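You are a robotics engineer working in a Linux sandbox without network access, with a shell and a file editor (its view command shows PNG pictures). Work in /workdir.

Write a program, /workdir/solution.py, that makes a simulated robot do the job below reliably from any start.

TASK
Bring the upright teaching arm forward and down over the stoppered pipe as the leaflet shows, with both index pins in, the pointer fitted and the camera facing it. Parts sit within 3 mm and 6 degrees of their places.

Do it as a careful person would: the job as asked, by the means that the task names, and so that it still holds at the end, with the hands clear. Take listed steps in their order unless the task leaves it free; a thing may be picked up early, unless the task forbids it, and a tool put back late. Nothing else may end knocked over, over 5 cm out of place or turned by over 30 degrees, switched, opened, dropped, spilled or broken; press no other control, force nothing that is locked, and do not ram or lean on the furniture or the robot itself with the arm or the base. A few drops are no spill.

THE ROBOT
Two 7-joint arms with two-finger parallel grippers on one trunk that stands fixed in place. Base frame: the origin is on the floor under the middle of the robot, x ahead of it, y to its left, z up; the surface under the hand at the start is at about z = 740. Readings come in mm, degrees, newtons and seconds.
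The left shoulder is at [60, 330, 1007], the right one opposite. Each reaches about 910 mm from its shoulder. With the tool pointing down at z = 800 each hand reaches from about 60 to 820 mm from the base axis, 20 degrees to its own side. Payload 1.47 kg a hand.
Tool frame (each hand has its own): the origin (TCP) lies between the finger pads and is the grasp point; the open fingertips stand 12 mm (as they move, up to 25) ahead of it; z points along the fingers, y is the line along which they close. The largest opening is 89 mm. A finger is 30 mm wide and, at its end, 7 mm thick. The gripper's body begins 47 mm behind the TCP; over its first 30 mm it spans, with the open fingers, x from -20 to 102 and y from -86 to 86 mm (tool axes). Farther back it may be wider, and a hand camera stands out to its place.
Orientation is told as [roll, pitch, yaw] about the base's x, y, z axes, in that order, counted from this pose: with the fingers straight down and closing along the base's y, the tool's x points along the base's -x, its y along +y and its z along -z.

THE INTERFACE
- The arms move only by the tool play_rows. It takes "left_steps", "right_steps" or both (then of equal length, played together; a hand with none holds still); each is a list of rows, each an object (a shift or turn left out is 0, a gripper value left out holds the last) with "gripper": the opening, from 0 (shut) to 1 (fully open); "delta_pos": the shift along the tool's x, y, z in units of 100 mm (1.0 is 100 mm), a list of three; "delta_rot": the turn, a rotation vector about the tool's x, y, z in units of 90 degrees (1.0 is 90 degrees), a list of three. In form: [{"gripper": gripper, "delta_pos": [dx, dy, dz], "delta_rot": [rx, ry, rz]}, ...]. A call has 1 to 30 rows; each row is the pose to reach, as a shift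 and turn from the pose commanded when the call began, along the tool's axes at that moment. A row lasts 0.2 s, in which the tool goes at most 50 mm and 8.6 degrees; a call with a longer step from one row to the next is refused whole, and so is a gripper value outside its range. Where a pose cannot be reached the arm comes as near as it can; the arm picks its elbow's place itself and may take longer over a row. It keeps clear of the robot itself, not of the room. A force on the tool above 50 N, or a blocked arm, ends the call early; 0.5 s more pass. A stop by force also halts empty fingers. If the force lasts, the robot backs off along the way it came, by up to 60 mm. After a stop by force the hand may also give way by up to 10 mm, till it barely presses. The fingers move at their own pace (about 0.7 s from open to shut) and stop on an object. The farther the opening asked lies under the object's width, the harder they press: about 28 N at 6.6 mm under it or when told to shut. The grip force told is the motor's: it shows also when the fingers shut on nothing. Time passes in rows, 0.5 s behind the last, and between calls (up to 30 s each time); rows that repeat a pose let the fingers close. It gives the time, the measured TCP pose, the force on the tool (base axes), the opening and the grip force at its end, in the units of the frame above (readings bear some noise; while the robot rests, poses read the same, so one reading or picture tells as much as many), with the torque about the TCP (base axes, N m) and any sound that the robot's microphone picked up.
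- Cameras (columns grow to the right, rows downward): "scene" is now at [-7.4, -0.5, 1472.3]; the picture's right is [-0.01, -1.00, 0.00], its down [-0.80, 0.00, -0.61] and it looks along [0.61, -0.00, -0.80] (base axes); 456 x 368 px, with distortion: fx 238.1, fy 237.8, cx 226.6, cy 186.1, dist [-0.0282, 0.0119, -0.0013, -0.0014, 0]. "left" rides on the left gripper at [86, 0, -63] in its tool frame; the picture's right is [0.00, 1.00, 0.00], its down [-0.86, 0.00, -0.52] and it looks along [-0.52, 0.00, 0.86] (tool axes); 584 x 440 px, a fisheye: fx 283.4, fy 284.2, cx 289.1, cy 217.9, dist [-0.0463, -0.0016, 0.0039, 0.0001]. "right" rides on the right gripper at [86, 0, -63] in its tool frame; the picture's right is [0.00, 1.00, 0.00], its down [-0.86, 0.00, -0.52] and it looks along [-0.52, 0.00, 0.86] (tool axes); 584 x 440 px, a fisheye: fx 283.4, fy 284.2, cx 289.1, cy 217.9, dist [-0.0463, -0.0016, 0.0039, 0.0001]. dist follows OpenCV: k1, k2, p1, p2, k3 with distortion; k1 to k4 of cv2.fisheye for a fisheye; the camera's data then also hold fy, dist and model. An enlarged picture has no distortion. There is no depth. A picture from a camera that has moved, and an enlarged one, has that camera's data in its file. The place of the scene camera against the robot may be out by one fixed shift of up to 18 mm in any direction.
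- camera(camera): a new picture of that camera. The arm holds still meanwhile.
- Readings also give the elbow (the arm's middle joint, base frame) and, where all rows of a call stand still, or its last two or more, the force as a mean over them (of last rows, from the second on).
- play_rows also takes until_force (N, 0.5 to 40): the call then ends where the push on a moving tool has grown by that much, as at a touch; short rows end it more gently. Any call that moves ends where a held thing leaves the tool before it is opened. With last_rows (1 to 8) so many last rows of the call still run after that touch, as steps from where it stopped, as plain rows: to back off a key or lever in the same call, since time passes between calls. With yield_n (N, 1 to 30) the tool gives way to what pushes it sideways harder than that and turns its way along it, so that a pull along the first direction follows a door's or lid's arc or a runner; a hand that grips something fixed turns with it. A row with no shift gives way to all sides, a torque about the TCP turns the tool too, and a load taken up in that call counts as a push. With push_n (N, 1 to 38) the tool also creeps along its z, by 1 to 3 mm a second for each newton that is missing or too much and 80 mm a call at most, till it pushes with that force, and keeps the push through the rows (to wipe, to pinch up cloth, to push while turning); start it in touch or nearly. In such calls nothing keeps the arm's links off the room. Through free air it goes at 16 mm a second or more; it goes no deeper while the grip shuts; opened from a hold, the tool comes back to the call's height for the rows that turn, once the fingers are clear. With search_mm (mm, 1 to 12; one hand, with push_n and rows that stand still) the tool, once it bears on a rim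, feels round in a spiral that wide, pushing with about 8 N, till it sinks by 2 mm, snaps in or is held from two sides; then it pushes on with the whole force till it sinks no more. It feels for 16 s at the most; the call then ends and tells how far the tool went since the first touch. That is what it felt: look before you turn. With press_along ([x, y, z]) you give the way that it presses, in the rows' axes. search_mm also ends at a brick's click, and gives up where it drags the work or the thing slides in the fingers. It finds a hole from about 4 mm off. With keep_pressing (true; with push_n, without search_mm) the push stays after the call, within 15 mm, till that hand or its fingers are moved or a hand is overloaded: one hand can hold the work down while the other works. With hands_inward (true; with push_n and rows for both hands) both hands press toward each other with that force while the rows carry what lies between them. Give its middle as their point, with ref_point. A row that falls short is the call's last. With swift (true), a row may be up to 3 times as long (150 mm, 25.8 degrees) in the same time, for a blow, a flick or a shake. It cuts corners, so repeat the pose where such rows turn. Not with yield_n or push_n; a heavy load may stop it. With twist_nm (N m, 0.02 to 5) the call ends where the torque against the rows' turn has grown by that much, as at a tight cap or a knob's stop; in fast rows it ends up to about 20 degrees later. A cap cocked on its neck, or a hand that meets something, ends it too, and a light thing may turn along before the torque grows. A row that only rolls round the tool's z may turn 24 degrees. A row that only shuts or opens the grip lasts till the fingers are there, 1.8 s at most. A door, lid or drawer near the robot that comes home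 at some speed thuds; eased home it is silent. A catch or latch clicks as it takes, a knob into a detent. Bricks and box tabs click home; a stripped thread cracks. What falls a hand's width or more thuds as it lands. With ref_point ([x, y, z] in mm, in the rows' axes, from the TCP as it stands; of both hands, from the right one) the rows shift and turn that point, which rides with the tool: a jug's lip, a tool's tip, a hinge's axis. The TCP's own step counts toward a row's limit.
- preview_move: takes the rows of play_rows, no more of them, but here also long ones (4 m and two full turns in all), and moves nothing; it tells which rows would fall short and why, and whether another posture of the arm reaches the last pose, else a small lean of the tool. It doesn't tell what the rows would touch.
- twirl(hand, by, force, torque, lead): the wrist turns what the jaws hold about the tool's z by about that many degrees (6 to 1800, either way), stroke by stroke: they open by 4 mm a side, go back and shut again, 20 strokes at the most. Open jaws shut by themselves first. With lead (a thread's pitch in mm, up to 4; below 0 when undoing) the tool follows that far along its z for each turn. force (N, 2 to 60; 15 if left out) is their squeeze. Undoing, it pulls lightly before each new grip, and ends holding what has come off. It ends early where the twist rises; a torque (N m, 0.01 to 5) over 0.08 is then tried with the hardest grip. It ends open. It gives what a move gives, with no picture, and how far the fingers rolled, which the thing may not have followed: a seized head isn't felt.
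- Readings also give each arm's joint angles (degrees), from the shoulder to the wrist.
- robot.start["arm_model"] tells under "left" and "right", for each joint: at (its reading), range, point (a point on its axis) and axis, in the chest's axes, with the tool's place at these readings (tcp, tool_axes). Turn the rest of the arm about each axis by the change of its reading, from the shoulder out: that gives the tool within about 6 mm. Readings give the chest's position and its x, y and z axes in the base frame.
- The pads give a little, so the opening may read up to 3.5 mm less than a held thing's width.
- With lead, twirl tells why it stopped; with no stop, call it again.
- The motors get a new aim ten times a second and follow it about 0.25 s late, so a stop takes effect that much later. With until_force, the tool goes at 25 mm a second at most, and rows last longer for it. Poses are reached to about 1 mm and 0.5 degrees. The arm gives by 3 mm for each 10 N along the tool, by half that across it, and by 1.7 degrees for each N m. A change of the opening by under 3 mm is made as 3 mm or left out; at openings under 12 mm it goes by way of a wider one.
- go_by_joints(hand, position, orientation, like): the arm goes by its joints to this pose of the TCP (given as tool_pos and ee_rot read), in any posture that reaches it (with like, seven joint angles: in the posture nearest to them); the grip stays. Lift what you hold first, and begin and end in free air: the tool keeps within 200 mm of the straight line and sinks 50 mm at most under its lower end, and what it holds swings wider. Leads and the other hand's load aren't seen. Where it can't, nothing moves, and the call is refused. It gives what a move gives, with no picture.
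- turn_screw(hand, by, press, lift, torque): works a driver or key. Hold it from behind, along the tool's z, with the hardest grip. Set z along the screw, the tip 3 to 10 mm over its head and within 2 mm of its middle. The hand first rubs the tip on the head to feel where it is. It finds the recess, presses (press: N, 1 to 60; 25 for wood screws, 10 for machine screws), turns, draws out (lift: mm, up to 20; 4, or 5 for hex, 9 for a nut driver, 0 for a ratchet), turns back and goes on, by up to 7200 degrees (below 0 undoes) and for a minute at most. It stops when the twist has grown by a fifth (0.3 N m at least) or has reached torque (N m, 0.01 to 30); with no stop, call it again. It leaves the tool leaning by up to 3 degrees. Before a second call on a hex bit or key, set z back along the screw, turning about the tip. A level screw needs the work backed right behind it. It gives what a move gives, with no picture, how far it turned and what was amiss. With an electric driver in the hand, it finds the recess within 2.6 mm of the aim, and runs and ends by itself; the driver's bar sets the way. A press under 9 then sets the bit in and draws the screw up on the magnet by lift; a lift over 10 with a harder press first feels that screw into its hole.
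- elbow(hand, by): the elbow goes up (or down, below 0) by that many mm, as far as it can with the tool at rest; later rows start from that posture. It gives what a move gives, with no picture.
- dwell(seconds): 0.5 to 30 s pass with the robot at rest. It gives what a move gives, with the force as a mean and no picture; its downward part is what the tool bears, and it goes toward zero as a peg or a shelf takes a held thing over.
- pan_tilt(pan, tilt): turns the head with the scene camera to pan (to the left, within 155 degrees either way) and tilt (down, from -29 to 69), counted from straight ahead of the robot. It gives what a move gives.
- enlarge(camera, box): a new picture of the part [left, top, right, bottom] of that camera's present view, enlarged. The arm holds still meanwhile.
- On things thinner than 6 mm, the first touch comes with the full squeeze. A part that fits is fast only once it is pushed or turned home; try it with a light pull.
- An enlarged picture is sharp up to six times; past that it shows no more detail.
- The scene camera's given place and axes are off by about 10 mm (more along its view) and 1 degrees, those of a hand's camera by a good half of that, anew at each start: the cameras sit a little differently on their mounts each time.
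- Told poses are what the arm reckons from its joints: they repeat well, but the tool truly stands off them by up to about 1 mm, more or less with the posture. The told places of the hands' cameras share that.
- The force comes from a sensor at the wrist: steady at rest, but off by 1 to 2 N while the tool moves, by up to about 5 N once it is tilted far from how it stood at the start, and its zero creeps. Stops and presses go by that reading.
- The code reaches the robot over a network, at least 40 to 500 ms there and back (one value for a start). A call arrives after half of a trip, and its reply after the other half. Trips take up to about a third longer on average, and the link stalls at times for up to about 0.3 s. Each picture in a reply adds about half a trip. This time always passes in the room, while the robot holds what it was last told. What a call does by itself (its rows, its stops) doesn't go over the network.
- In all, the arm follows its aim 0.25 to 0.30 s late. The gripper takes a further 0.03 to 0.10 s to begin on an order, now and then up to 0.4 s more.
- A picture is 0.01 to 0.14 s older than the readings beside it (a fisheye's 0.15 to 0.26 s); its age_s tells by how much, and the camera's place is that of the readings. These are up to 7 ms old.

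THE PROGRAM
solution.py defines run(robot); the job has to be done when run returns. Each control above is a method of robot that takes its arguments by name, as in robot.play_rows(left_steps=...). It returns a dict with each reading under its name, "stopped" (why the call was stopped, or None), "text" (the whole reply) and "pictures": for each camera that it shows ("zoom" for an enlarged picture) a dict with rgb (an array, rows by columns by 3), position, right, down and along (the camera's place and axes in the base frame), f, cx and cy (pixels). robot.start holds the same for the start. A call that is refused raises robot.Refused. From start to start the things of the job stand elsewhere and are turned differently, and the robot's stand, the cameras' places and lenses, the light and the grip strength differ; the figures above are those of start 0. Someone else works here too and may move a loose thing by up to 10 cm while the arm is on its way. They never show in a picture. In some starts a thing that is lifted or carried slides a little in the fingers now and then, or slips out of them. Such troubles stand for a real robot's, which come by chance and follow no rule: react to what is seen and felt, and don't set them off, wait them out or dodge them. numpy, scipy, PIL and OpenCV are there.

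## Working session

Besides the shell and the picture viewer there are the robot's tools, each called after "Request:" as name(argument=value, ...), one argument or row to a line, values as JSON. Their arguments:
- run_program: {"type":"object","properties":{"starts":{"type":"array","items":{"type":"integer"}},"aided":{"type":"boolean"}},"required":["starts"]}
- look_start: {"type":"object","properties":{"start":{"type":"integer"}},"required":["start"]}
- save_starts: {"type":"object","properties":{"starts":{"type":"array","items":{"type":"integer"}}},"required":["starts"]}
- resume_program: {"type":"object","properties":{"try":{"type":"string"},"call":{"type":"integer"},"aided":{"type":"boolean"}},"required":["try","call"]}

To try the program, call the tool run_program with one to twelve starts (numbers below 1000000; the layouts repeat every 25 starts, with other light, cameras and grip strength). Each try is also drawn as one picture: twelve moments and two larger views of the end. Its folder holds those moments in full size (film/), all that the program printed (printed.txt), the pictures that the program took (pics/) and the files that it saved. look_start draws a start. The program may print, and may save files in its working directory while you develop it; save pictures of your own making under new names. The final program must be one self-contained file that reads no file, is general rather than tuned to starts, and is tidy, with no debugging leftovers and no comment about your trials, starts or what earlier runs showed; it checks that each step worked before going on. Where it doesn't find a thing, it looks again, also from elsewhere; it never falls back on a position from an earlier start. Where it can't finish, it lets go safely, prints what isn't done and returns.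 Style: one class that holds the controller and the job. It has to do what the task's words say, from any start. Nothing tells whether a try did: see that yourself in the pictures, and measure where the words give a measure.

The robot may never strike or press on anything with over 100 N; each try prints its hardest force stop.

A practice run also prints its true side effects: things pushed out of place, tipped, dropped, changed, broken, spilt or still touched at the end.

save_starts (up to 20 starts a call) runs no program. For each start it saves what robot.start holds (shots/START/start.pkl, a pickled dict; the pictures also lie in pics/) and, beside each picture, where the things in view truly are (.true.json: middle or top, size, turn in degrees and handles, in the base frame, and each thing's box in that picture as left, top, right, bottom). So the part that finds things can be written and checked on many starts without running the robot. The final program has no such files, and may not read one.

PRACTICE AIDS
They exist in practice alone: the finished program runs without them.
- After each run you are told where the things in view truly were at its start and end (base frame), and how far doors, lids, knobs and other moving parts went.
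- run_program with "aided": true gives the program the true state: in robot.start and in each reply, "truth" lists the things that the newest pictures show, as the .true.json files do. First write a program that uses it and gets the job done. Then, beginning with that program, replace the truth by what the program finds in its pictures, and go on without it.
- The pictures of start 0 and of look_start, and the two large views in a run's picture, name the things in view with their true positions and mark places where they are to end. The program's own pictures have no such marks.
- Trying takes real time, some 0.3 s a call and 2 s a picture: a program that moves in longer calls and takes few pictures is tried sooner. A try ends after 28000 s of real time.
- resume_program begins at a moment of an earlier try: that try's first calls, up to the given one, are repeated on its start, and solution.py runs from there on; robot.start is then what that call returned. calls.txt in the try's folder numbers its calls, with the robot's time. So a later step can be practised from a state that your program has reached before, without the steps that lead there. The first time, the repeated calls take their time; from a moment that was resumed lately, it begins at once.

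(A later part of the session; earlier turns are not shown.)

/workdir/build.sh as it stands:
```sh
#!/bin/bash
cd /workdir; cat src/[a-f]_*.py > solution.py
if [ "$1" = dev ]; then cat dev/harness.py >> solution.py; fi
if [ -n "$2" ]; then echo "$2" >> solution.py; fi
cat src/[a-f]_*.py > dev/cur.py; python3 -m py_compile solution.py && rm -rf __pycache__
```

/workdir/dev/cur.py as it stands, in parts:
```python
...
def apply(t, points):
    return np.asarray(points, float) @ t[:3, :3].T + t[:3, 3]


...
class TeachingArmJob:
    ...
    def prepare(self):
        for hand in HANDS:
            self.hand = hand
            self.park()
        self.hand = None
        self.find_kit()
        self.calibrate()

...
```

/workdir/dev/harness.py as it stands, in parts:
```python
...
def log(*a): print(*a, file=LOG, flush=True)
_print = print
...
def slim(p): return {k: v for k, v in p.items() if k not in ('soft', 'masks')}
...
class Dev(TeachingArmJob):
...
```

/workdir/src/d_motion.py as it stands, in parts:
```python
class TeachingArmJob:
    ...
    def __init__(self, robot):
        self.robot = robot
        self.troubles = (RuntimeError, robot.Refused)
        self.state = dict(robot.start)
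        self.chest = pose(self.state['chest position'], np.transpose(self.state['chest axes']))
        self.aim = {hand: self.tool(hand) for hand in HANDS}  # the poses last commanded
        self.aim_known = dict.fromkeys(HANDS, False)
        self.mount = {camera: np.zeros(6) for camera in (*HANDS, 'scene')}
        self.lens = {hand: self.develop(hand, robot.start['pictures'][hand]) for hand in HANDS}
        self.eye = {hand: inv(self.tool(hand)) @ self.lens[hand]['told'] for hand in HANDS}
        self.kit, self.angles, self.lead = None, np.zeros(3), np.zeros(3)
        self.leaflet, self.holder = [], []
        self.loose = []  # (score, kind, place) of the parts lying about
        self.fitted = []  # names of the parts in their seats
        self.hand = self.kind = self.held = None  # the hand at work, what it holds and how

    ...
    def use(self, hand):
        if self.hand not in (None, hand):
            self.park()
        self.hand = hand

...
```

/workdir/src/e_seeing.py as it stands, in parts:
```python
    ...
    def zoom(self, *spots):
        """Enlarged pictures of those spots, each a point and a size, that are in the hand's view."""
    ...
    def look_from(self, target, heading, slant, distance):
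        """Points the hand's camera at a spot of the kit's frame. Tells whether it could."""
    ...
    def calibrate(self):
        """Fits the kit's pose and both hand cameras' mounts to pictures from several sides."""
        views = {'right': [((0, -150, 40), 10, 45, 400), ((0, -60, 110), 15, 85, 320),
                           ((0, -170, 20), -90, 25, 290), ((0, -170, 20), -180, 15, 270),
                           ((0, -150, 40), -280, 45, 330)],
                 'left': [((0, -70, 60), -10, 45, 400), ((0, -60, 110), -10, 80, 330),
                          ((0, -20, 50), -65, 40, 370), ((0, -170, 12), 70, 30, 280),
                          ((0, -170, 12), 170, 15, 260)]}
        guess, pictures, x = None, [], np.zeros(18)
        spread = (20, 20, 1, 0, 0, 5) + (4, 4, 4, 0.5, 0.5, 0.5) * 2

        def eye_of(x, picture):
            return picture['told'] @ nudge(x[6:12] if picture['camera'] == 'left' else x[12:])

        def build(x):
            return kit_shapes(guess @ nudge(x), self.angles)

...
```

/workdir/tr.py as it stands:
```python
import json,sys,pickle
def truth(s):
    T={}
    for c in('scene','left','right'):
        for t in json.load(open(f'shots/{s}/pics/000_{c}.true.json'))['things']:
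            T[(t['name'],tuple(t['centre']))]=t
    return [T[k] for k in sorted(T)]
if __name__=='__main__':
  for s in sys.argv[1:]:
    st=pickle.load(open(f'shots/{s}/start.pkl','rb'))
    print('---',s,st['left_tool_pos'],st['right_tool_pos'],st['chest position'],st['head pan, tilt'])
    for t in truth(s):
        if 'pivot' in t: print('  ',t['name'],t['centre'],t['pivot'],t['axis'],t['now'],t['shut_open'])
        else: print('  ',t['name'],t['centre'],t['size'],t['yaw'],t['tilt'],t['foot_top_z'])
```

```bash
cd /workdir; cat runs/011_start1/log.txt | cut -c1-220; cat runs/011_start1/printed.txt; python3 tr.py 1
```

```text
STEP prepare call 0
  #1 t1 pl l 4  [ 320.2  350.  1079.4] [ 0. -0.  0.] F [ 0.1 -0.1 -0.3] op 88.9 J [63, -61, -35, 131, -31, 103, -143]  
  #2 t2 go l 0  [ 320.3  350.1 1079.5] [ 0. -0.  0.] F [-0.1  0.  -0.2] op 88.9 J [63, -61, -35, 131, -31, 103, -143]  
  #3 t5 pl r 9  [ 319.4 -390.2 1079.7] [ 0. -0.  0.] F [0.1 0.  0. ] op 88.9 J [36, -51, -29, 132, -22, 95, -165]  
  #4 t6 go r 0  [ 319.8 -390.  1080.2] [ 0.  0. -0.] F [ 0.2 -0.1 -0.2] op 88.9 J [59, -63, -37, 130, -34, 105, -149]  
rough kit [632.8 164.6 740.    0.    0.   -1.1] leaflet [ 140. -126.    0.    0.    0.    0.]
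  #7 t11 pl r 13  [ 447.   -12.7 1021.9] [  0. -14.   9.] F [-0.4  0.5 -0.2] op 88.9 J [91, -6, -46, 116, -15, 58, -138]  
  #9 t14 pl r 8  [417.4  30.7 909.6] [ -0. -54.  16.] F [-2.6  1.2  0.2] op 88.9 J [81, -1, -30, 140, -103, 30, -52]  
  #11 t19 pl r 21  [432.8 -12.2 930.9] [  -0.    2. -142.] F [0.  0.1 0.1] op 88.9 J [74, 5, -34, 118, 4, 55, 0]  
  #12 t22 pl r 14  [632.1 -22.7 936.7] [  -0.   16. -180.] F [-0.5  0.3 -0.1] op 88.9 J [58, 30, -34, 91, 12, 49, 23]  
  #14 t26 pl r 16  [ 598.4 -124.   972.5] [  0. -14.  80.] F [-0.1  0.7  0. ] op 88.9 J [58, 22, -49, 97, 33, 66, 98]  
  #16 t31 pl r 21  [ 435.9 -279.2 1035.1] [   0.   -6. -117.] F [ 0.4 -0.5 -0.1] op 88.9 J [57, -22, -40, 122, -18, 81, -39]  
  #17 t35 pl r 17  [ 320.  -390.2 1079.8] [0. 0. 0.] F [ 0.1  0.1 -0.1] op 88.9 J [69, -70, -38, 129, -38, 111, -142]  
  #18 t36 go r 0  [ 320.  -390.1 1079.9] [0. 0. 0.] F [0.  0.1 0. ] op 88.9 J [68, -69, -38, 129, -38, 110, -142]  
  #19 t39 pl l 9  [ 441.6  120.2 1041.1] [ -0. -14. -10.] F [ 0.2 -0.4 -0.4] op 88.9 J [86, -28, -46, 126, -30, 65, -137]  
  #21 t44 pl l 21  [425.4 126.8 989.9] [  0. -30. 154.] F [-0.5  0.7  0.6] op 88.9 J [64, 19, -42, 94, 10, 102, -6]  
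  #22 t49 pl l 21  [409.  134.7 939.2] [ -0. -46. -41.] F [ 0.8 -0.4 -1.1] op 88.9 J [56, -30, -18, 167, 57, -7, 117]  
  #23 t50 pl l 6  [405.9 136.2 929.7] [  0. -49. -10.] F [ 0.8 -0.9 -0.6] op 88.9 J [61, -11, -1, 161, 82, -36, 138]  
  #25 t56 pl l 21  [422.2  19.5 929.1] [   0.  -20. -173.] F [-0.4  0.7 -0.4] op 88.9 J [59, 17, -28, 103, 20, 79, 31]  
  #26 t61 pl l 21  [569.3 -63.  928.9] [ 0.  1. 70.] F [0.  0.  0.1] op 88.9 J [47, 37, -14, 72, 10, 72, -78]  
  #27 t62 pl l 3  [604.4 -62.3 928.2] [ 0.  1. 70.] F [0.  0.1 0. ] op 88.9 J [43, 45, -14, 59, 11, 77, -79]  
  #29 t66 pl l 15  [624.3 -11.6 917.3] [  0.  16. 170.] F [ 0.3 -0.5 -0.3] op 88.9 J [63, 34, -38, 91, 20, 47, 12]  
kit [622.22 159.47 739.69   0.     0.     0.25] mounts [-0.21 -2.81 -5.09  0.51 -0.25  0.1 ] [ 6.84 -3.33 -4.   -0.19  0.8   0.25]
  loose 0.74 pointer [ 440.1 -132.5  837.7] [0. 0. 1.]
  loose 0.78 pin [448.   -7.3 747.7] [-1.  0.  0.]
  loose 0.68 stopper [661.3 284.8 752.2] [0. 0. 1.]
  loose 0.59 pointer [ 475.8 -225.2  752.2] [ 0.3 -1.   0.1]
  loose 0.27 pointer [ 592.7 -480.9  752.2] [0.  1.  0.1]
  loose 0.78 pipe [461.9 189.4 757.7] [0. 0. 1.]
  loose 0.66 pin [464.   68.1 747.7] [-0.9 -0.5  0. ]
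  loose 0.38 pointer [638.2 183.7 764.2] [-1.   0.   0.1]
  loose 0.55 camera [ 586.6 -149.5  750.7] [-0.7  0.7  0. ]
  loose 0.68 pointer [ 375.9 -124.2  752.2] [-0.9  0.5  0.1]
STEP install pipe call 30
  pick pipe left (array([-0.3, -1. ,  0. ]), 0, 0, np.int64(53)) 0.3s
  #31 t72 pl l 16  [461.4 188.9 843.4] [ -0.  -0. 165.] F [ 0.1  0.  -0.1] op 52.8 J [66, 4, -47, 136, 4, 41, 1]  
  fit0 examine [32] ['pipe', array([ 3.4, -2.1, -0. ,  0. ,  0. ,  0. ])] share [44.2  0. ]
  examine pipe (array([463.6, 190.3, 757.7]), array([ 0., -0.,  1.]), array([0., 1., 0.])) TRUE [([462.0, 191.0, 758.0], 160.0, 0)]
  #33 t74 pl l 3  [463.2 190.8 823.3] [ -0.  -0. 165.] F [ 0.   0.  -0.2] op 52.8 J [69, 9, -50, 137, 10, 38, -4]  
  #34 t77 pl l 13 {'until_force': 6} [463.5 190.  778.2] [ -0.  -0. 165.] F [-0.2  0.2  0. ] op 52.8 J [64, 17, -43, 137, 22, 32, -12]  
  #35 t78 pl l 1  [463.5 190.1 778.2] [ -0.  -0. 165.] F [-0.1  0.3 -0.3] op 36.1 J [64, 17, -43, 137, 22, 32, -12]  
  #36 t79 pl l 1  [463.5 190.1 778.2] [ -0.  -0. 165.] F [-0.1  0.3 -0.1] op 30.8 J [64, 17, -43, 137, 22, 32, -12]  
  #37 t81 pl l 8  [463.9 190.2 833.6] [ -0.   0. 165.] F [-0.2  0.1 -0.4] op 30.8 J [69, 6, -49, 136, 8, 40, -2]  
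  #38 t84 pl l 14  [623.1  -5.3 820.3] [ -0.   0. 165.] F [ 0.   0.2 -0.3] op 30.8 J [52, 50, -31, 74, 27, 63, 2]  
  fit1 sight [39] ['pipe', array([ 0.1,  0.4,  0. ,  0.1, -9.3, -0.1])] kit [-1.1  1.3 -0.4] [0. 0. 0.] share [58.2 96.4]
  #40 t86 pl l 3  [618.4  -3.3 809.7] [  0.   9. 165.] F [ 0.2 -0.2 -0.4] op 30.8 J [57, 44, -33, 90, 28, 45, 0]  
  fit2 sight [41] ['pipe', array([ 0.6,  0.1, -0.5, -0.3, -0.9, -0.1])] kit [-0.6  1.3 -0.4] [0. 0. 0.] share [66. 96.]
  fit3 sight [41] ['pipe', array([ 0. ,  0.1, -0.1, -0.2, -0.2, -0. ])] kit [-0.6  1.3 -0.4] [0. 0. 0.] share [63.2 96. ]
  #42 t87 pl l 3  [619.3  -2.9 806.5] [ -0.   9. 165.] F [ 0.2 -0.2 -0.6] op 30.8 J [57, 44, -32, 90, 28, 44, 0]  
  #43 t89 pl l 5  [618.7  -3.2 800.4] [ -0.   9. 165.] F [ 0.2 -0.3 -0.8] op 30.8 J [58, 46, -34, 90, 30, 44, -1]  
  #44 t91 pl l 9 {'until_force': 4} [618.9  -3.1 792.4] [ -0.   9. 165.] F [ 0.5 -0.3 -0.2] op 30.8 J [58, 46, -33, 90, 30, 43, -1] stopped in row 8 (left hand): the force on the tool changed by as much as was asked; the
  #45 t92 pl l 1  [618.8  -3.1 792.4] [ -0.   9. 165.] F [ 0.3 -0.1 -0.3] op 40.0 J [58, 46, -33, 90, 30, 43, -1]  
  #46 t94 pl l 4  [619.4  -2.9 812.4] [ -0.   9. 165.] F [ 0.2 -0.2 -0.1] op 40.0 J [58, 44, -34, 90, 29, 45, 0]  
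  #47 t95 pl l 4  [619.1  -2.6 842.3] [ -0.   9. 165.] F [ 0.  -0.2 -0.5] op 40.0 J [59, 42, -35, 89, 27, 48, 1]  
  fit4 inspect [48] ['pipe', array([ 0. ,  0.5,  0.4, -0.9, -0. , -0. ])] kit [-0.8  1.6 -0.7] [0. 0. 0.] share [43.8 96.5]
  inspect pipe None TRUE [([624.0, -5.0, 770.0], 162.0, 0)] [-0.0, -0.0, -0.0]
>>> Trying again: the pipe is not in its seat.
  #50 t100 pl l 21  [383.  144.8 971.3] [-0. 10. 55.] F [-0.6 -0.2 -0.3] op 88.4 J [87, -33, -55, 134, -18, 67, -80]  
  #51 t103 pl l 9  [ 357.   218.8 1035.2] [ 0. 11.  0.] F [-0.5  0.3 -0.3] op 88.4 J [94, -48, -53, 124, -28, 96, -127]  
  #52 t104 go l 0  [ 357.6  218.3 1036. ] [ 0. 11.  0.] F [-0.3  0.6  0. ] op 88.4 J [92, -47, -52, 124, -27, 96, -128]  
  #54 t106 pl l 8  [ 356.1  449.1 1035.7] [-0. 11.  0.] F [ 0.1  0.5 -0.1] op 88.4 J [72, -64, -54, 121, -43, 113, -151]  
  #56 t109 pl l 9  [ 616.7  449.7 1036.1] [-0. 11.  0.] F [-0.3  0.1 -0.3] op 88.4 J [132, -56, -94, 58, -55, 114, -166]  
  #58 t114 pl l 21  [ 493.1  353.4 1035. ] [  0.  11. 165.] F [ 0.3 -0.2 -0.1] op 88.4 J [60, -31, -53, 125, -26, 66, 2]  
  #59 t118 pl l 18  [ 399.6  279.6 1036. ] [ -0.  11. -70.] F [0.  0.2 0.2] op 88.4 J [33, -22, -15, 126, -14, 83, 132]  
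  #61 t121 pl l 9  [ 659.8  280.2 1035.4] [ -0.  11. -70.] F [-0.1  0.2  0.3] op 88.4 J [22, 34, -23, 61, 3, 92, 113]  
  #63 t124 pl l 11  [ 398.4  509.3 1035.6] [ -0.  11. -70.] F [0.1 0.2 0.3] op 88.4 J [16, -23, -31, 125, -23, 78, 102]  
  #65 t126 pl l 9  [ 658.8  510.5 1035.7] [  0.  11. -70.] F [ 0.1 -0.1  0.3] op 88.4 J [6, 38, -34, 59, 9, 88, 89]  
  #67 t132 pl l 21  [ 465.9  418.9 1061. ] [ -0.   5. 125.] F [ 0.1 -0.1 -0.4] op 88.4 J [15, -16, -26, 117, -2, 75, -64]  
  #68 t136 pl l 18  [ 319.7  350.3 1080. ] [-0.  0. -0.] F [ 0.3  0.1 -0.2] op 88.4 J [40, -50, -26, 133, -20, 94, -159]  
  #69 t137 go l 0  [ 320.   350.4 1079.7] [-0. -0.  0.] F [-0.5  0.2 -0.4] op 88.4 J [62, -61, -35, 131, -30, 102, -144]  
  #70 t140 pl r 12  [ 358.1   -9.6 1038.7] [ 0. 11.  0.] F [ 0.3  0.  -0.2] op 88.9 J [111, -4, -66, 106, 4, 83, -135]  
  #72 t143 pl r 8  [ 358.3 -240.4 1037.6] [ 0. 11.  0.] F [ 0.5 -0.1 -0.1] op 88.9 J [85, -45, -50, 125, -25, 95, -134]  
  #74 t145 pl r 9  [ 619.  -239.1 1037.8] [ 0. 11.  0.] F [ 0.3 -0.1 -0.3] op 88.9 J [153, -46, -112, 61, -36, 106, -151]  
  #76 t150 pl r 21  [ 421.6 -177.1 1036.6] [  -0.   11. -110.] F [0.  0.6 0. ] op 88.9 J [61, -28, -36, 129, -9, 66, -40]  
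  #77 t155 pl r 21  [ 402.3  -81.4 1038. ] [-0. 11. 86.] F [ 0.  -0.2 -0.2] op 88.9 J [36, -5, 4, 110, -8, 83, 136]  
  #78 t157 pl r 4  [ 399.8  -72.6 1037.6] [-0. 11. 70.] F [ 0.3 -0.3 -0.2] op 88.9 J [35, -2, 5, 107, -5, 85, 151]  
  #80 t159 pl r 8  [ 400.5 -302.5 1037.1] [-0. 11. 70.] F [ 0.1 -0.5  0. ] op 88.9 J [26, -23, -12, 127, -14, 82, 127]  
  #82 t162 pl r 9  [ 660.7 -301.5 1037.5] [-0. 11. 70.] F [ 0.4 -0.5 -0.1] op 88.9 J [17, 32, -16, 62, -2, 91, 112]  
>>> Trying again: the pipe was not found.
  #85 t167 pl r 21  [ 488.8 -136.7 1037.9] [   0.   11. -125.] F [0.1 0.4 0.1] op 88.9 J [26, -9, -4, 118, 6, 62, -36]  
  #86 t171 pl r 18  [ 358.2  -10.4 1038.2] [ 0. 11.  0.] F [ 0.6 -0.2 -0.2] op 88.9 J [41, -2, 2, 106, 8, 84, -139]  
  #88 t174 pl r 8  [ 358.6 -240.1 1037.7] [ 0. 11.  0.] F [ 0.4 -0.3 -0.2] op 88.9 J [35, -25, -17, 127, -3, 88, -159]  
  #90 t179 pl r 21  [ 382.2 -144.7 1036.9] [  -0.   11. -164.] F [-0.5  0.6 -0.4] op 88.9 J [4, -32, 22, 136, 11, 64, 5]  
  #91 t183 pl r 18  [ 399.6  -72.7 1038.3] [-0. 11. 70.] F [ 0.2 -0.4 -0.3] op 88.9 J [-43, -14, 76, 107, 6, 85, 140]  
  #93 t186 pl r 8  [ 400.3 -302.4 1037.4] [-0. 11. 70.] F [ 0.2 -0.3 -0.3] op 88.9 J [-35, -30, 37, 127, 7, 81, 106]  
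  #95 t189 pl r 9  [ 660.8 -302.1 1037.2] [ 0. 11. 70.] F [ 0.5 -0.4 -0.1] op 88.9 J [-18, 38, 44, 60, -34, 97, 128]  
  #97 t192 pl r 11  [ 319.9 -389.9 1080. ] [0. 0. 0.] F [ 0.2  0.1 -0.2] op 88.9 J [-51, -47, 23, 133, 17, 92, 146]  
  #98 t198 go r 0  [ 319.9 -390.4 1080. ] [ 0.  0. -0.] F [ 0.3  0.  -0.1] op 88.9 J [60, -63, -37, 130, -34, 105, -149]  
  #99 t200 pl l 6  [ 357.4  217.8 1035.8] [ 0. 11.  0.] F [-0.2  0.1  0.1] op 88.4 J [78, -36, -45, 126, -18, 90, -138]  
  #101 t202 pl l 8  [ 356.3  448.6 1035.6] [ 0. 11.  0.] F [-0.3  0.3  0.2] op 88.4 J [62, -52, -54, 123, -36, 104, -160]  
  #103 t208 pl l 21  [ 380.6  352.4 1035.7] [  0.  11. 165.] F [ 0.4 -0.5  0. ] op 88.4 J [16, -42, -17, 143, -10, 68, -10]  
  #104 t212 pl l 18  [ 399.6  279.7 1036.1] [  0.  11. -70.] F [-0.2 -0.2  0.5] op 88.4 J [-14, -24, 24, 126, 0, 81, 118]  
  #106 t215 pl l 9  [ 659.5  280.3 1036.2] [  0.  11. -70.] F [-0.1  0.   0.3] op 88.4 J [-6, 34, 25, 60, -23, 94, 125]  
  #108 t218 pl l 11  [ 398.5  509.  1036.2] [  0.  11. -70.] F [ 0.  -0.2  0.3] op 88.4 J [-31, -19, 8, 126, -9, 73, 89]  
  #110 t220 pl l 9  [ 658.8  510.2 1035.9] [  0.  11. -70.] F [-0.4 -0.1  0.4] op 88.4 J [-21, 35, 15, 58, -19, 90, 102]  
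>>> Trying again: the pipe was not found.
  #113 t226 pl l 21  [ 404.3  407.3 1035.7] [  -0.   11. -172.] F [ 0.2 -0.4  0.1] op 88.4 J [-8, -34, -4, 139, -2, 64, -3]  
  #114 t231 pl l 21  [ 363.   242.1 1036.1] [-0. 11. 24.] F [-0.2  0.6  0.4] op 88.4 J [41, -27, -24, 128, -3, 85, -135]  
  #115 t232 pl l 5  [ 357.   218.5 1035.8] [-0. 11.  0.] F [-0.3  0.4  0.2] op 88.4 J [47, -25, -24, 126, -5, 87, -153]  
  #117 t237 pl l 21  [ 381.   252.4 1035.2] [ -0.  11. 165.] F [ 0.3 -0.6  0. ] op 88.4 J [5, -39, 7, 142, 5, 66, -6]  
  #118 t242 pl l 18  [ 399.5  278.9 1036. ] [  0.  11. -70.] F [-0.2 -0.2  0.5] op 88.4 J [-33, -29, 38, 126, 7, 81, 110]  
  #120 t244 pl l 9  [ 659.4  280.6 1036. ] [  0.  11. -70.] F [-0.1 -0.2  0.5] op 88.4 J [-15, 38, 42, 60, -33, 97, 130]  
  #122 t248 pl l 11  [ 398.2  508.8 1035.7] [  0.  11. -70.] F [ 0.  -0.2  0.6] op 88.4 J [-57, -23, 30, 126, 0, 72, 81]  
  #124 t250 pl l 9  [ 659.   510.1 1035.8] [  0.  11. -70.] F [-0.3 -0.2  0.5] op 88.4 J [-33, 39, 38, 58, -33, 94, 108]  
  #126 t253 pl l 12  [ 319.6  349.5 1079.9] [-0.  0.  0.] F [-0.1  0.   0.2] op 88.4 J [-49, -50, 26, 133, 20, 94, 150]  
  #127 t260 go l 0  [ 319.9  349.8 1080.3] [-0. -0. -0.] F [ 0.  -0.2  0.2] op 88.4 J [62, -61, -35, 131, -31, 102, -144]  
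  #128 t263 pl r 12  [ 357.5   -9.6 1036.6] [-0. 11.  0.] F [ 0.4 -0.3  0. ] op 88.9 J [87, -2, -43, 106, 6, 84, -138]  
  #130 t266 pl r 8  [ 358.5 -240.  1037.1] [ 0. 11.  0.] F [ 0.4 -0.2  0.1] op 88.9 J [72, -36, -44, 126, -17, 91, -143]  
  #132 t271 pl r 21  [ 382.4 -145.2 1036.9] [  -0.   11. -164.] F [-0.5  0.4 -0.2] op 88.9 J [32, -30, 0, 136, -3, 63, 17]  
  #133 t275 pl r 18  [ 399.4  -72.  1036.8] [ 0. 11. 70.] F [ 0.1 -0.7  0. ] op 88.9 J [16, -3, 24, 107, -5, 85, 150]  
  #135 t278 pl r 8  [ 400.  -302.6 1037.3] [ 0. 11. 70.] F [ 0.2 -0.5  0. ] op 88.9 J [4, -23, 6, 127, -8, 81, 121]  
  #137 t280 pl r 9  [ 660.5 -301.4 1037.8] [ 0. 11. 70.] F [ 0.1 -0.5  0.1] op 88.9 J [4, 32, 5, 62, -12, 92, 118]  
>>> Trying again: the pipe was not found.
  #140 t286 pl r 21  [ 488.8 -136.5 1037.2] [   0.   11. -125.] F [-0.5  0.4 -0.1] op 88.9 J [8, -9, 13, 118, 9, 62, -38]  
  #141 t290 pl r 18  [ 358.   -10.1 1037.2] [ 0. 11.  0.] F [ 0.2 -0.5  0.1] op 88.9 J [24, -2, 18, 106, 8, 83, -139]  
  #143 t292 pl r 8  [ 358.  -240.5 1036.7] [ 0. 11.  0.] F [ 0.4 -0.1  0.2] op 88.9 J [14, -24, 0, 127, 3, 87, -166]  
  #145 t298 pl r 21  [ 530.4 -274.7 1037.4] [   0.   11. -164.] F [-0.3 -0.2  0.1] op 88.9 J [-7, -10, 12, 118, 5, 60, -12]  
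  #146 t303 pl r 18  [ 660.3 -300.7 1037. ] [ 0. 11. 70.] F [ 0.2 -0.5 -0.2] op 88.9 J [0, 32, 12, 61, -16, 92, 120]  
  #148 t306 pl r 11  [ 320.1 -390.1 1080.2] [-0.  0.  0.] F [0.2 0.1 0.3] op 88.9 J [-17, -41, 2, 133, 2, 88, 165]  
  #149 t313 go r 0  [ 320.3 -389.9 1080.2] [ 0. -0. -0.] F [ 0.  -0.2  0.1] op 88.9 J [60, -64, -37, 130, -34, 105, -148]  
  #150 t314 pl l 6  [ 357.4  218.6 1035.3] [ 0. 11.  0.] F [-0.5  0.3  0. ] op 88.4 J [77, -36, -45, 126, -18, 90, -139]  
  #152 t317 pl l 8  [ 355.8  448.7 1035.6] [ 0. 11.  0.] F [-0.4  0.3  0.2] op 88.4 J [62, -52, -54, 123, -36, 104, -160]  
  #154 t322 pl l 21  [ 381.2  352.  1035.5] [ -0.  11. 165.] F [ 0.2 -0.2  0.1] op 88.4 J [15, -42, -16, 143, -9, 67, -10]  
  #155 t326 pl l 18  [ 400.   278.8 1036.3] [  0.  11. -70.] F [-0.2 -0.1  0.8] op 88.4 J [-14, -24, 23, 126, -1, 81, 118]  
  #157 t329 pl l 9  [ 660.   280.1 1035.8] [  0.  11. -70.] F [-0.3  0.   0.4] op 88.4 J [-5, 34, 24, 60, -22, 94, 125]  
  #159 t332 pl l 11  [ 398.1  509.1 1035.9] [  0.  11. -70.] F [ 0.  -0.2  0.5] op 88.4 J [-33, -20, 10, 126, -8, 73, 89]  
  #161 t335 pl l 9  [ 658.9  510.3 1035.7] [  0.  11. -70.] F [-0.1  0.1  0.4] op 88.4 J [-20, 35, 14, 58, -19, 90, 102]  
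>>> Trying again: the pipe was not found.
  #164 t340 pl l 21  [ 487.8  344.4 1035.6] [ -0.  11. 126.] F [ 0.   0.  -0.3] op 88.4 J [-26, -15, 18, 122, 15, 68, -69]  
  #165 t344 pl l 18  [ 357.3  218.8 1036. ] [ 0. 11.  0.] F [-0.4  0.3  0.3] op 88.4 J [-3, -24, 17, 126, 9, 88, -169]  
  #167 t350 pl l 21  [ 487.5  245.2 1097.9] [  0.  11. 126.] F [ 0.  -0.3 -0.2] op 88.4 J [-21, -16, 24, 113, 16, 76, -55]  
  #168 t355 pl l 21  [ 659.1  279.8 1036. ] [  0.  11. -70.] F [-0.6  0.1  0.7] op 88.4 J [-9, 35, 30, 60, -25, 95, 127]  
  #169 t356 pl l 2  [ 659.7  280.4 1035.9] [  0.  11. -70.] F [-0.3  0.2  0.5] op 88.4 J [-9, 35, 30, 60, -25, 95, 127]  
  #171 t359 pl l 11  [ 398.   508.7 1035.9] [ -0.  11. -70.] F [-0.3 -0.1  0.5] op 88.4 J [-40, -20, 15, 126, -6, 73, 87]  
  #173 t362 pl l 9  [ 658.7  510.2 1036.2] [  0.  11. -70.] F [-0.3 -0.1  0.8] op 88.4 J [-24, 35, 20, 58, -22, 90, 103]  
  #175 t365 pl l 12  [ 319.8  349.5 1079.7] [-0.  0.  0.] F [-0.4 -0.4  0. ] op 88.4 J [-34, -46, 19, 134, 13, 91, 159]  
  #176 t372 go l 0  [ 319.5  349.4 1080.5] [ 0. -0.  0.] F [-0.2 -0.2  0.2] op 88.4 J [62, -61, -35, 131, -31, 102, -144]  
  #177 t374 pl r 12  [ 357.3  -10.1 1036.7] [-0. 11.  0.] F [ 0.4 -0.1  0.2] op 88.9 J [88, -2, -44, 106, 6, 83, -137]  
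  #179 t377 pl r 8  [ 359.  -240.6 1037.1] [-0. 11.  0.] F [0.6 0.  0. ] op 88.9 J [72, -36, -44, 126, -18, 91, -143]  
  #181 t382 pl r 21  [ 382.1 -144.5 1037.3] [  -0.   11. -165.] F [-0.2  0.4  0. ] op 88.9 J [32, -30, 0, 136, -3, 63, 17]  
  #182 t386 pl r 18  [ 399.4  -72.6 1037.3] [-0. 11. 70.] F [ 0.2 -0.2 -0.2] op 88.9 J [16, -3, 24, 107, -5, 85, 150]  
  #184 t389 pl r 8  [ 399.8 -302.2 1037.2] [-0. 11. 70.] F [ 0.4 -0.3 -0.1] op 88.9 J [4, -23, 6, 127, -7, 81, 121]  
  #186 t392 pl r 9  [ 660.2 -301.5 1037.4] [-0. 11. 70.] F [ 0.3 -0.4  0. ] op 88.9 J [4, 32, 5, 62, -12, 92, 118]  
>>> Giving up: the pipe was not found. Not done: pipe, stopper, upper arm, forearm, wrist, joint angles, shoulder pin, elbow pin, pointer, camera.
  #188 t395 pl r 11  [ 320.2 -389.7 1080. ] [0. 0. 0.] F [0.1 0.2 0. ] op 88.9 J [-12, -41, 0, 133, 0, 88, 168]  
  #189 t402 go r 0  [ 319.9 -389.7 1080.2] [ 0. -0. -0.] F [ 0.2 -0.1  0.1] op 88.9 J [60, -64, -37, 130, -34, 105, -148]  
Trying again: the pipe is not in its seat.
Trying again: the pipe was not found.
Trying again: the pipe was not found.
Trying again: the pipe was not found.
Trying again: the pipe was not found.
Giving up: the pipe was not found. Not done: pipe, stopper, upper arm, forearm, wrist, joint angles, shoulder pin, elbow pin, pointer, camera.
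real 179s, robot 402s, 189 calls
--- 1 [388.2, 252.7, 1084.7] [447.9, -116.2, 1036.6] [0.0, -0.3, 1007.1] [7.6, 48.8]
   index pin [462.0, -7.0, 748.0] [19.0, 16.0, 56.0] -89.0 90 [740.0, 756.0]
   index pin [474.0, 78.0, 748.0] [19.0, 16.0, 56.0] -52.0 90 [740.0, 756.0]
   mast camera [605.0, -164.0, 752.0] [24.0, 48.0, 70.0] 142.0 90 [740.0, 764.0]
   pipe stopper [663.0, 287.0, 748.0] [32.0, 32.0, 17.0] 131.0 0 [740.0, 757.0]
   practice pipe [462.0, 191.0, 758.0] [32.0, 30.0, 36.0] 160.0 0 [740.0, 776.0]
   teach pointer [439.0, -132.0, 797.0] [18.0, 18.0, 105.0] -125.0 1 [744.0, 849.0]
   teaching forearm [657.0, 160.0, 973.0] [623.0, 160.0, 932.0] [1.0, 0.0, 0.0] -0.0 [-10.0, 95.0]
   teaching upper arm [628.0, 160.0, 896.0] [623.0, 160.0, 822.0] [1.0, 0.0, 0.0] -0.0 [-10.0, 55.0]
   teaching wrist [627.0, 160.0, 1039.0] [623.0, 160.0, 1032.0] [1.0, 0.0, 0.0] -0.0 [-10.0, 95.0]
   tool holder [466.0, -151.0, 754.0] [44.0, 110.0, 28.0] -125.0 0 [740.0, 768.0]
```

```bash
cd /workdir; python3 dev/show.py 011 s1 c2 f0 f1 f2 f3; ls runs/011_start1 runs/011_start1/pics
```

```text
runs/011_start1:
calls.txt
dev.pkl
film
film.png
log.txt
pics
printed.txt
solution.py

runs/011_start1/pics:
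000_left.json
000_left.png
000_right.json
000_right.png
000_scene.json
000_scene.png
007_zoom.json
007_zoom.png
010_right.json
010_right.png
012_right.json
012_right.png
016_right.json
016_right.png
019_right.json
019_right.png
026_left.json
026_left.png
032_left.json
032_left.png
038_left.json
038_left.png
040_left.json
040_left.png
043_zoom.json
043_zoom.png
052_zoom.json
052_zoom.png
054_zoom.json
054_zoom.png
062_zoom.json
062_zoom.png
063_left.json
063_left.png
068_left.json
068_left.png
071_left.json
071_left.png
073_left.json
073_left.png
077_left.json
077_left.png
080_left.json
080_left.png
082_left.json
082_left.png
084_left.json
084_left.png
091_right.json
091_right.png
093_right.json
093_right.png
095_right.json
095_right.png
100_right.json
100_right.png
103_right.json
103_right.png
105_right.json
105_right.png
106_right.json
106_right.png
110_right.json
110_right.png
112_right.json
112_right.png
116_right.json
116_right.png
118_right.json
118_right.png
120_right.json
120_right.png
125_left.json
125_left.png
127_left.json
127_left.png
131_left.json
131_left.png
133_left.json
133_left.png
135_left.json
135_left.png
137_left.json
137_left.png
138_left.json
138_left.png
143_left.json
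143_left.png
147_left.json
147_left.png
149_left.json
149_left.png
151_left.json
151_left.png
153_left.json
153_left.png
158_right.json
158_right.png
160_right.json
160_right.png
164_right.json
164_right.png
166_right.json
166_right.png
168_right.json
168_right.png
169_right.json
169_right.png
173_right.json
173_right.png
175_right.json
175_right.png
178_right.json
178_right.png
183_left.json
183_left.png
185_left.json
185_left.png
189_left.json
189_left.png
191_left.json
191_left.png
193_left.json
193_left.png
195_left.json
195_left.png
196_left.json
196_left.png
200_left.json
200_left.png
204_left.json
204_left.png
207_left.json
207_left.png
209_left.json
209_left.png
213_right.json
213_right.png
215_right.json
215_right.png
219_right.json
219_right.png
221_right.json
221_right.png
223_right.json
223_right.png
```

View /workdir/m.png

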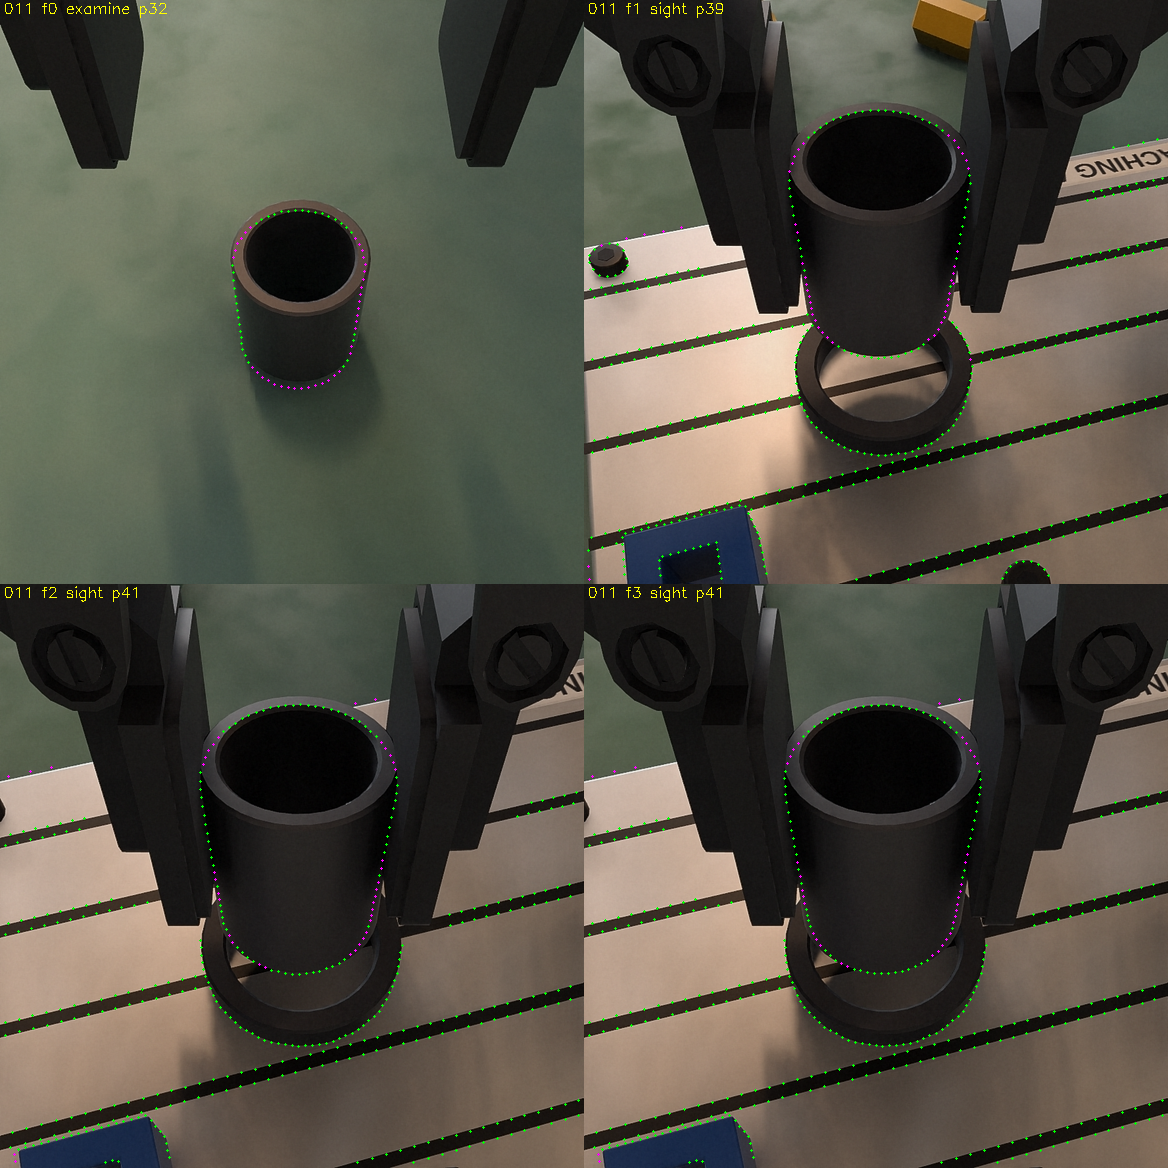

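```bash
cd /workdir; python3 - <<'E'
import re
s=open('src/e_seeing.py').read()
a=s.index("        views = {'right'"); b=s.index("        guess, pictures, x = None")
s=s[:a]+"""        views = {'right': [((0, -150, 40), 0, 45, 400), ((0, -60, 110), 0, 80, 330),
                           ((0, -170, 20), -50, 35, 310), ((0, -170, 20), -180, 15, 270),
                           ((0, -150, 40), -270, 45, 330)],
                 'left': [((0, -70, 60), 5, 45, 400), ((0, -60, 110), 15, 75, 330),
                          ((0, -170, 12), 70, 30, 280), ((0, -170, 12), 170, 15, 260),
                          ((0, -20, 50), 275, 40, 370)]}
"""+s[b:]
open('src/e_seeing.py','w').write(s)
s=open('src/d_motion.py').read()
s=s.replace("self.leaflet, self.holder = [], []","self.leaflet_place, self.leaflet, self.holder = None, [], []")
open('src/d_motion.py','w').write(s)
E
cat > dev/collect.py <<'E'
def run(robot):
    job = Dev(robot); shots=[]
    try:
        job.prepare()
        things=[t for t in robot.start['truth']] + list(job.truth)
        seen=set()
        for kind,word in (('pipe','practice'),('stopper','stopper'),('pin','index'),('pointer','teach pointer'),('camera','mast')):
            t=[t for t in things if word in t['name']][0]
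            c=np.array(t['centre'],float)
            hand='left' if c[1]>-50 else 'right'
            job.use(hand); sg=1 if hand=='left' else -1
            for heading,slant in ((0,45),(60,20),(120,45),(190,25),(270,45)):
                if job.look_from(apply(inv(job.kit),c),sg*heading,slant,215 if kind!='pointer' else 250):
                    p=job.zoom((c,100 if kind!='pointer' else 140))
                    if p: shots.append((kind,p[0]['n'],t)); log('shot',kind,p[0]['n'])
    except Exception:
        log(traceback.format_exc()); _print(traceback.format_exc()[-900:])
    finally:
        pickle.dump(dict(pics={p['n']: slim(p) for p in job.pics}, fits=job.fits, states=job.states, mount=job.mount, kit=job.kit, shots=shots), open('dev.pkl', 'wb'))
E
./build.sh dev "$(cat dev/collect.py)"
```

```text
(no output)
```

Request:
run_program(
  starts=[1],
  aided=true,
)

```text
start 1: the program ran to its end; ended at 158 s after 80 calls; force stops 0; side effects: none; picture: runs/012_start1/film.png
truly, at the start (base frame, mm): index pin middle [474.0, 78.0, 748.0], turned -52.0 degrees; index pin middle [462.0, -7.0, 748.0], turned -89.0 degrees; practice pipe middle [462.0, 191.0, 758.0], turned 160.0 degrees; pipe stopper middle [663.0, 287.0, 748.0], turned 131.0 degrees; mast camera middle [605.0, -164.0, 752.0], turned 142.0 degrees; teach pointer middle [439.0, -132.0, 797.0], turned -125.0 degrees; teaching wrist middle [627.0, 160.0, 1039.0], turned to -0.0 degrees (shut -10.0, open 95.0); tool holder middle [466.0, -151.0, 754.0], turned -125.0 degrees; teaching forearm middle [657.0, 160.0, 973.0], turned to -0.0 degrees (shut -10.0, open 95.0); teaching upper arm middle [628.0, 160.0, 896.0], turned to -0.0 degrees (shut -10.0, open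 55.0)
truly, at the end (base frame, mm): index pin middle [474.0, 78.0, 748.0], turned -52.0 degrees; index pin middle [462.0, -7.0, 748.0], turned -89.0 degrees; practice pipe middle [462.0, 191.0, 758.0], turned 160.0 degrees; pipe stopper middle [663.0, 287.0, 748.0], turned 131.0 degrees; mast camera middle [605.0, -164.0, 752.0], turned 142.0 degrees; teach pointer middle [439.0, -132.0, 797.0], turned -125.0 degrees; tool holder middle [466.0, -151.0, 754.0], turned -125.0 degrees; arm leaflet middle [864.0, 37.0, 873.0], turned -90.0 degrees; teaching wrist middle [627.0, 160.0, 1039.0], turned to -0.0 degrees (shut -10.0, open 95.0); teaching upper arm middle [628.0, 160.0, 896.0], turned to -0.0 degrees (shut -10.0, open 55.0); teaching forearm middle [657.0, 160.0, 973.0], turned to -0.0 degrees (shut -10.0, open 95.0)
truly, parts that move: teaching wrist turns from -10 (shut) to 95 (open) degrees: -0 at the start, -0 to -0 on the way, -0 at the end; teaching forearm turns from -10 (shut) to 95 (open) degrees: -0 at the start, -0 to -0 on the way, -0 at the end; teaching upper arm turns from -10 (shut) to 55 (open) degrees: -0 at the start, -0 to -0 on the way, -0 at the end
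```

```bash
cd /workdir; grep -v '#' runs/012_start1/log.txt | cut -c1-200;  grep '#' runs/012_start1/log.txt | head -24| cut -c1-150; python3 dev/show.py 012 s.5 c5 $(grep shot runs/012_start1/log.txt | awk '{print "p"$3}')
```

```text
rough kit [633.  165.1 740.    0.    0.   -1.2] leaflet [ 145. -126.    0.    0.    0.    3.]
kit [622.2  149.3  739.93   0.     0.     0.19] mounts [-0.41 -2.46 -5.46  0.52 -0.18  0.2 ] [ 1.33 -2.56 -3.56 -0.08  0.23  0.21]
  loose 0.35 pointer [ 591.7 -504.1  752.4] [0.  1.  0.1]
  loose 0.79 pin [449.  -16.2 747.9] [-1.  0.  0.]
  loose 0.63 pin [464.7  60.8 747.9] [-0.9 -0.5  0. ]
  loose 0.37 camera [346.3 580.5 752.9] [-1.  -0.3  0. ]
  loose 0.77 pipe [461.9 190.5 757.9] [0. 0. 1.]
  loose 0.55 camera [ 586.5 -149.   750.9] [-0.7  0.7  0. ]
  loose 0.71 pointer [ 441.3 -132.8  837.9] [0. 0. 1.]
  loose 0.77 stopper [661.4 287.1 752.4] [0. 0. 1.]
shot pipe 32
shot pipe 34
shot pipe 36
shot pipe 38
shot pipe 40
shot stopper 42
shot stopper 44
shot pin 48
shot pin 50
shot pin 52
shot pin 54
shot pin 56
shot pointer 61
shot pointer 63
shot pointer 65
shot pointer 67
shot pointer 69
shot camera 72
shot camera 74
shot camera 76
shot camera 78
shot camera 80
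  #1 t2 pl l 4  [ 319.9  350.1 1080.2] [ 0. -0.  0.] F [ 0.2  0.1 -0.2] op 88.9 J [63, -61, -35, 131, -31, 103, -143]  
  #2 t2 go l 0  [ 320.1  350.  1080.2] [ 0. -0.  0.] F [ 0.2  0.1 -0.4] op 88.9 J [63, -61, -35, 131, -31, 103, -143]  
  #3 t5 pl r 9  [ 320. -390. 1080.] [ 0. -0.  0.] F [-0.2  0.1 -0.2] op 88.9 J [36, -51, -29, 132, -22, 95, -165]  
  #4 t6 go r 0  [ 319.8 -390.4 1080.2] [0. 0. 0.] F [ 0.1  0.  -0.1] op 88.9 J [59, -63, -37, 130, -34, 105, -149]  
  #7 t11 pl r 13  [ 444.6   20.4 1021.8] [ -0. -14.  -1.] F [-0.6  0.3 -0.1] op 88.9 J [84, 1, -38, 110, -11, 60, -128]  
  #9 t14 pl r 7  [404.2  86.9 930. ] [ -0. -49.   1.] F [-2.6  0.6  0.1] op 88.9 J [91, 8, -30, 126, -67, 42, -67]  
  #11 t19 pl r 21  [430.4  -9.  936. ] [  -0.    8. -158.] F [-0.2  0.2  0.1] op 88.9 J [86, 1, -44, 124, -3, 48, 21]  
  #12 t22 pl r 12  [629.4 -23.9 936.3] [ -0.  16. 180.] F [-0.5  0.  -0.3] op 88.9 J [62, 31, -38, 92, 14, 49, 22]  
  #14 t25 pl r 14  [ 620.8 -139.4  972.7] [  0. -14.  90.] F [-0.1  0.4 -0.1] op 88.9 J [53, 30, -51, 89, 38, 74, 84]  
  #16 t30 pl r 21  [ 434.6 -294.1 1039.1] [   0.   -5. -103.] F [ 0.2  0.  -0.4] op 88.9 J [57, -25, -40, 123, -20, 81, -53]  
  #17 t34 pl r 15  [ 320.  -389.9 1080.1] [-0. -0. -0.] F [-0.2 -0.2  0. ] op 88.9 J [67, -68, -38, 129, -37, 110, -143]  
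  #18 t35 go r 0  [ 319.9 -390.4 1080.1] [-0. -0. -0.] F [ 0.1 -0.3 -0.3] op 88.9 J [66, -68, -38, 129, -37, 109, -144]  
  #19 t38 pl l 10  [ 439.1   58.8 1040.8] [ -0. -14.   5.] F [ 0.5 -0.5  0. ] op 88.9 J [81, -13, -37, 119, -21, 64, -123]  
  #21 t40 pl l 6  [417.7  30.5 948.6] [ -0. -44.  15.] F [ 0.7 -1.1  0. ] op 88.9 J [76, -7, -20, 136, -61, 52, -69]  
  #23 t43 pl l 11  [603.9 -76.1 929. ] [ 0.  1. 70.] F [ 0.2  0.3 -0.4] op 88.9 J [46, 48, -19, 54, 16, 80, -80]  
  #25 t47 pl l 15  [624.  -25.2 917.3] [  0.  16. 170.] F [ 0.3 -0.6 -0.6] op 88.9 J [67, 38, -44, 88, 26, 50, 9]  
  #27 t52 pl l 21  [ 431.3  266.2 1023. ] [  0.  -9. -85.] F [-0.1  0.  -0.4] op 88.9 J [70, -38, -51, 129, -22, 74, 125]  
  #28 t55 pl l 9  [ 610.1  267.  1022.6] [ -0.  -9. -85.] F [ 0.   0.1 -0.7] op 88.9 J [128, -30, -109, 91, -20, 76, 115]  
  #30 t62 pl l 21  [517.6 287.5 952.5] [ -0. -11. 149.] F [-0.3  0.5  0. ] op 88.9 J [117, -45, -88, 106, -45, 91, 9]  
  #31 t67 pl l 21  [409.4 191.1 868.6] [  0. -14.   0.] F [ 0.4  0.  -0.2] op 88.9 J [106, -73, -72, 149, -80, 81, -102]  
  #33 t70 pl l 11  [461.2 190.8 880.3] [-0. 11. 60.] F [-0.3  0.1 -0.4] op 88.9 J [113, -70, -80, 127, -59, 80, -60]  
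  #35 t73 pl l 11  [488.3 145.4 869.3] [  0. -14. 120.] F [-0.3  0.3  0.1] op 88.9 J [142, -50, -98, 110, -52, 86, 2]  
  #37 t77 pl l 16  [473.4 192.2 879.7] [   0.    6. -170.] F [ 0.   0.  -0.4] op 88.9 J [109, -36, -84, 134, -50, 57, 66]  
  #39 t80 pl l 13  [461.6 243.3 868.3] [  0. -14. -90.] F [ 0.1  0.2 -0.7] op 88.9 J [91, -32, -83, 139, -25, 46, 116]  
```

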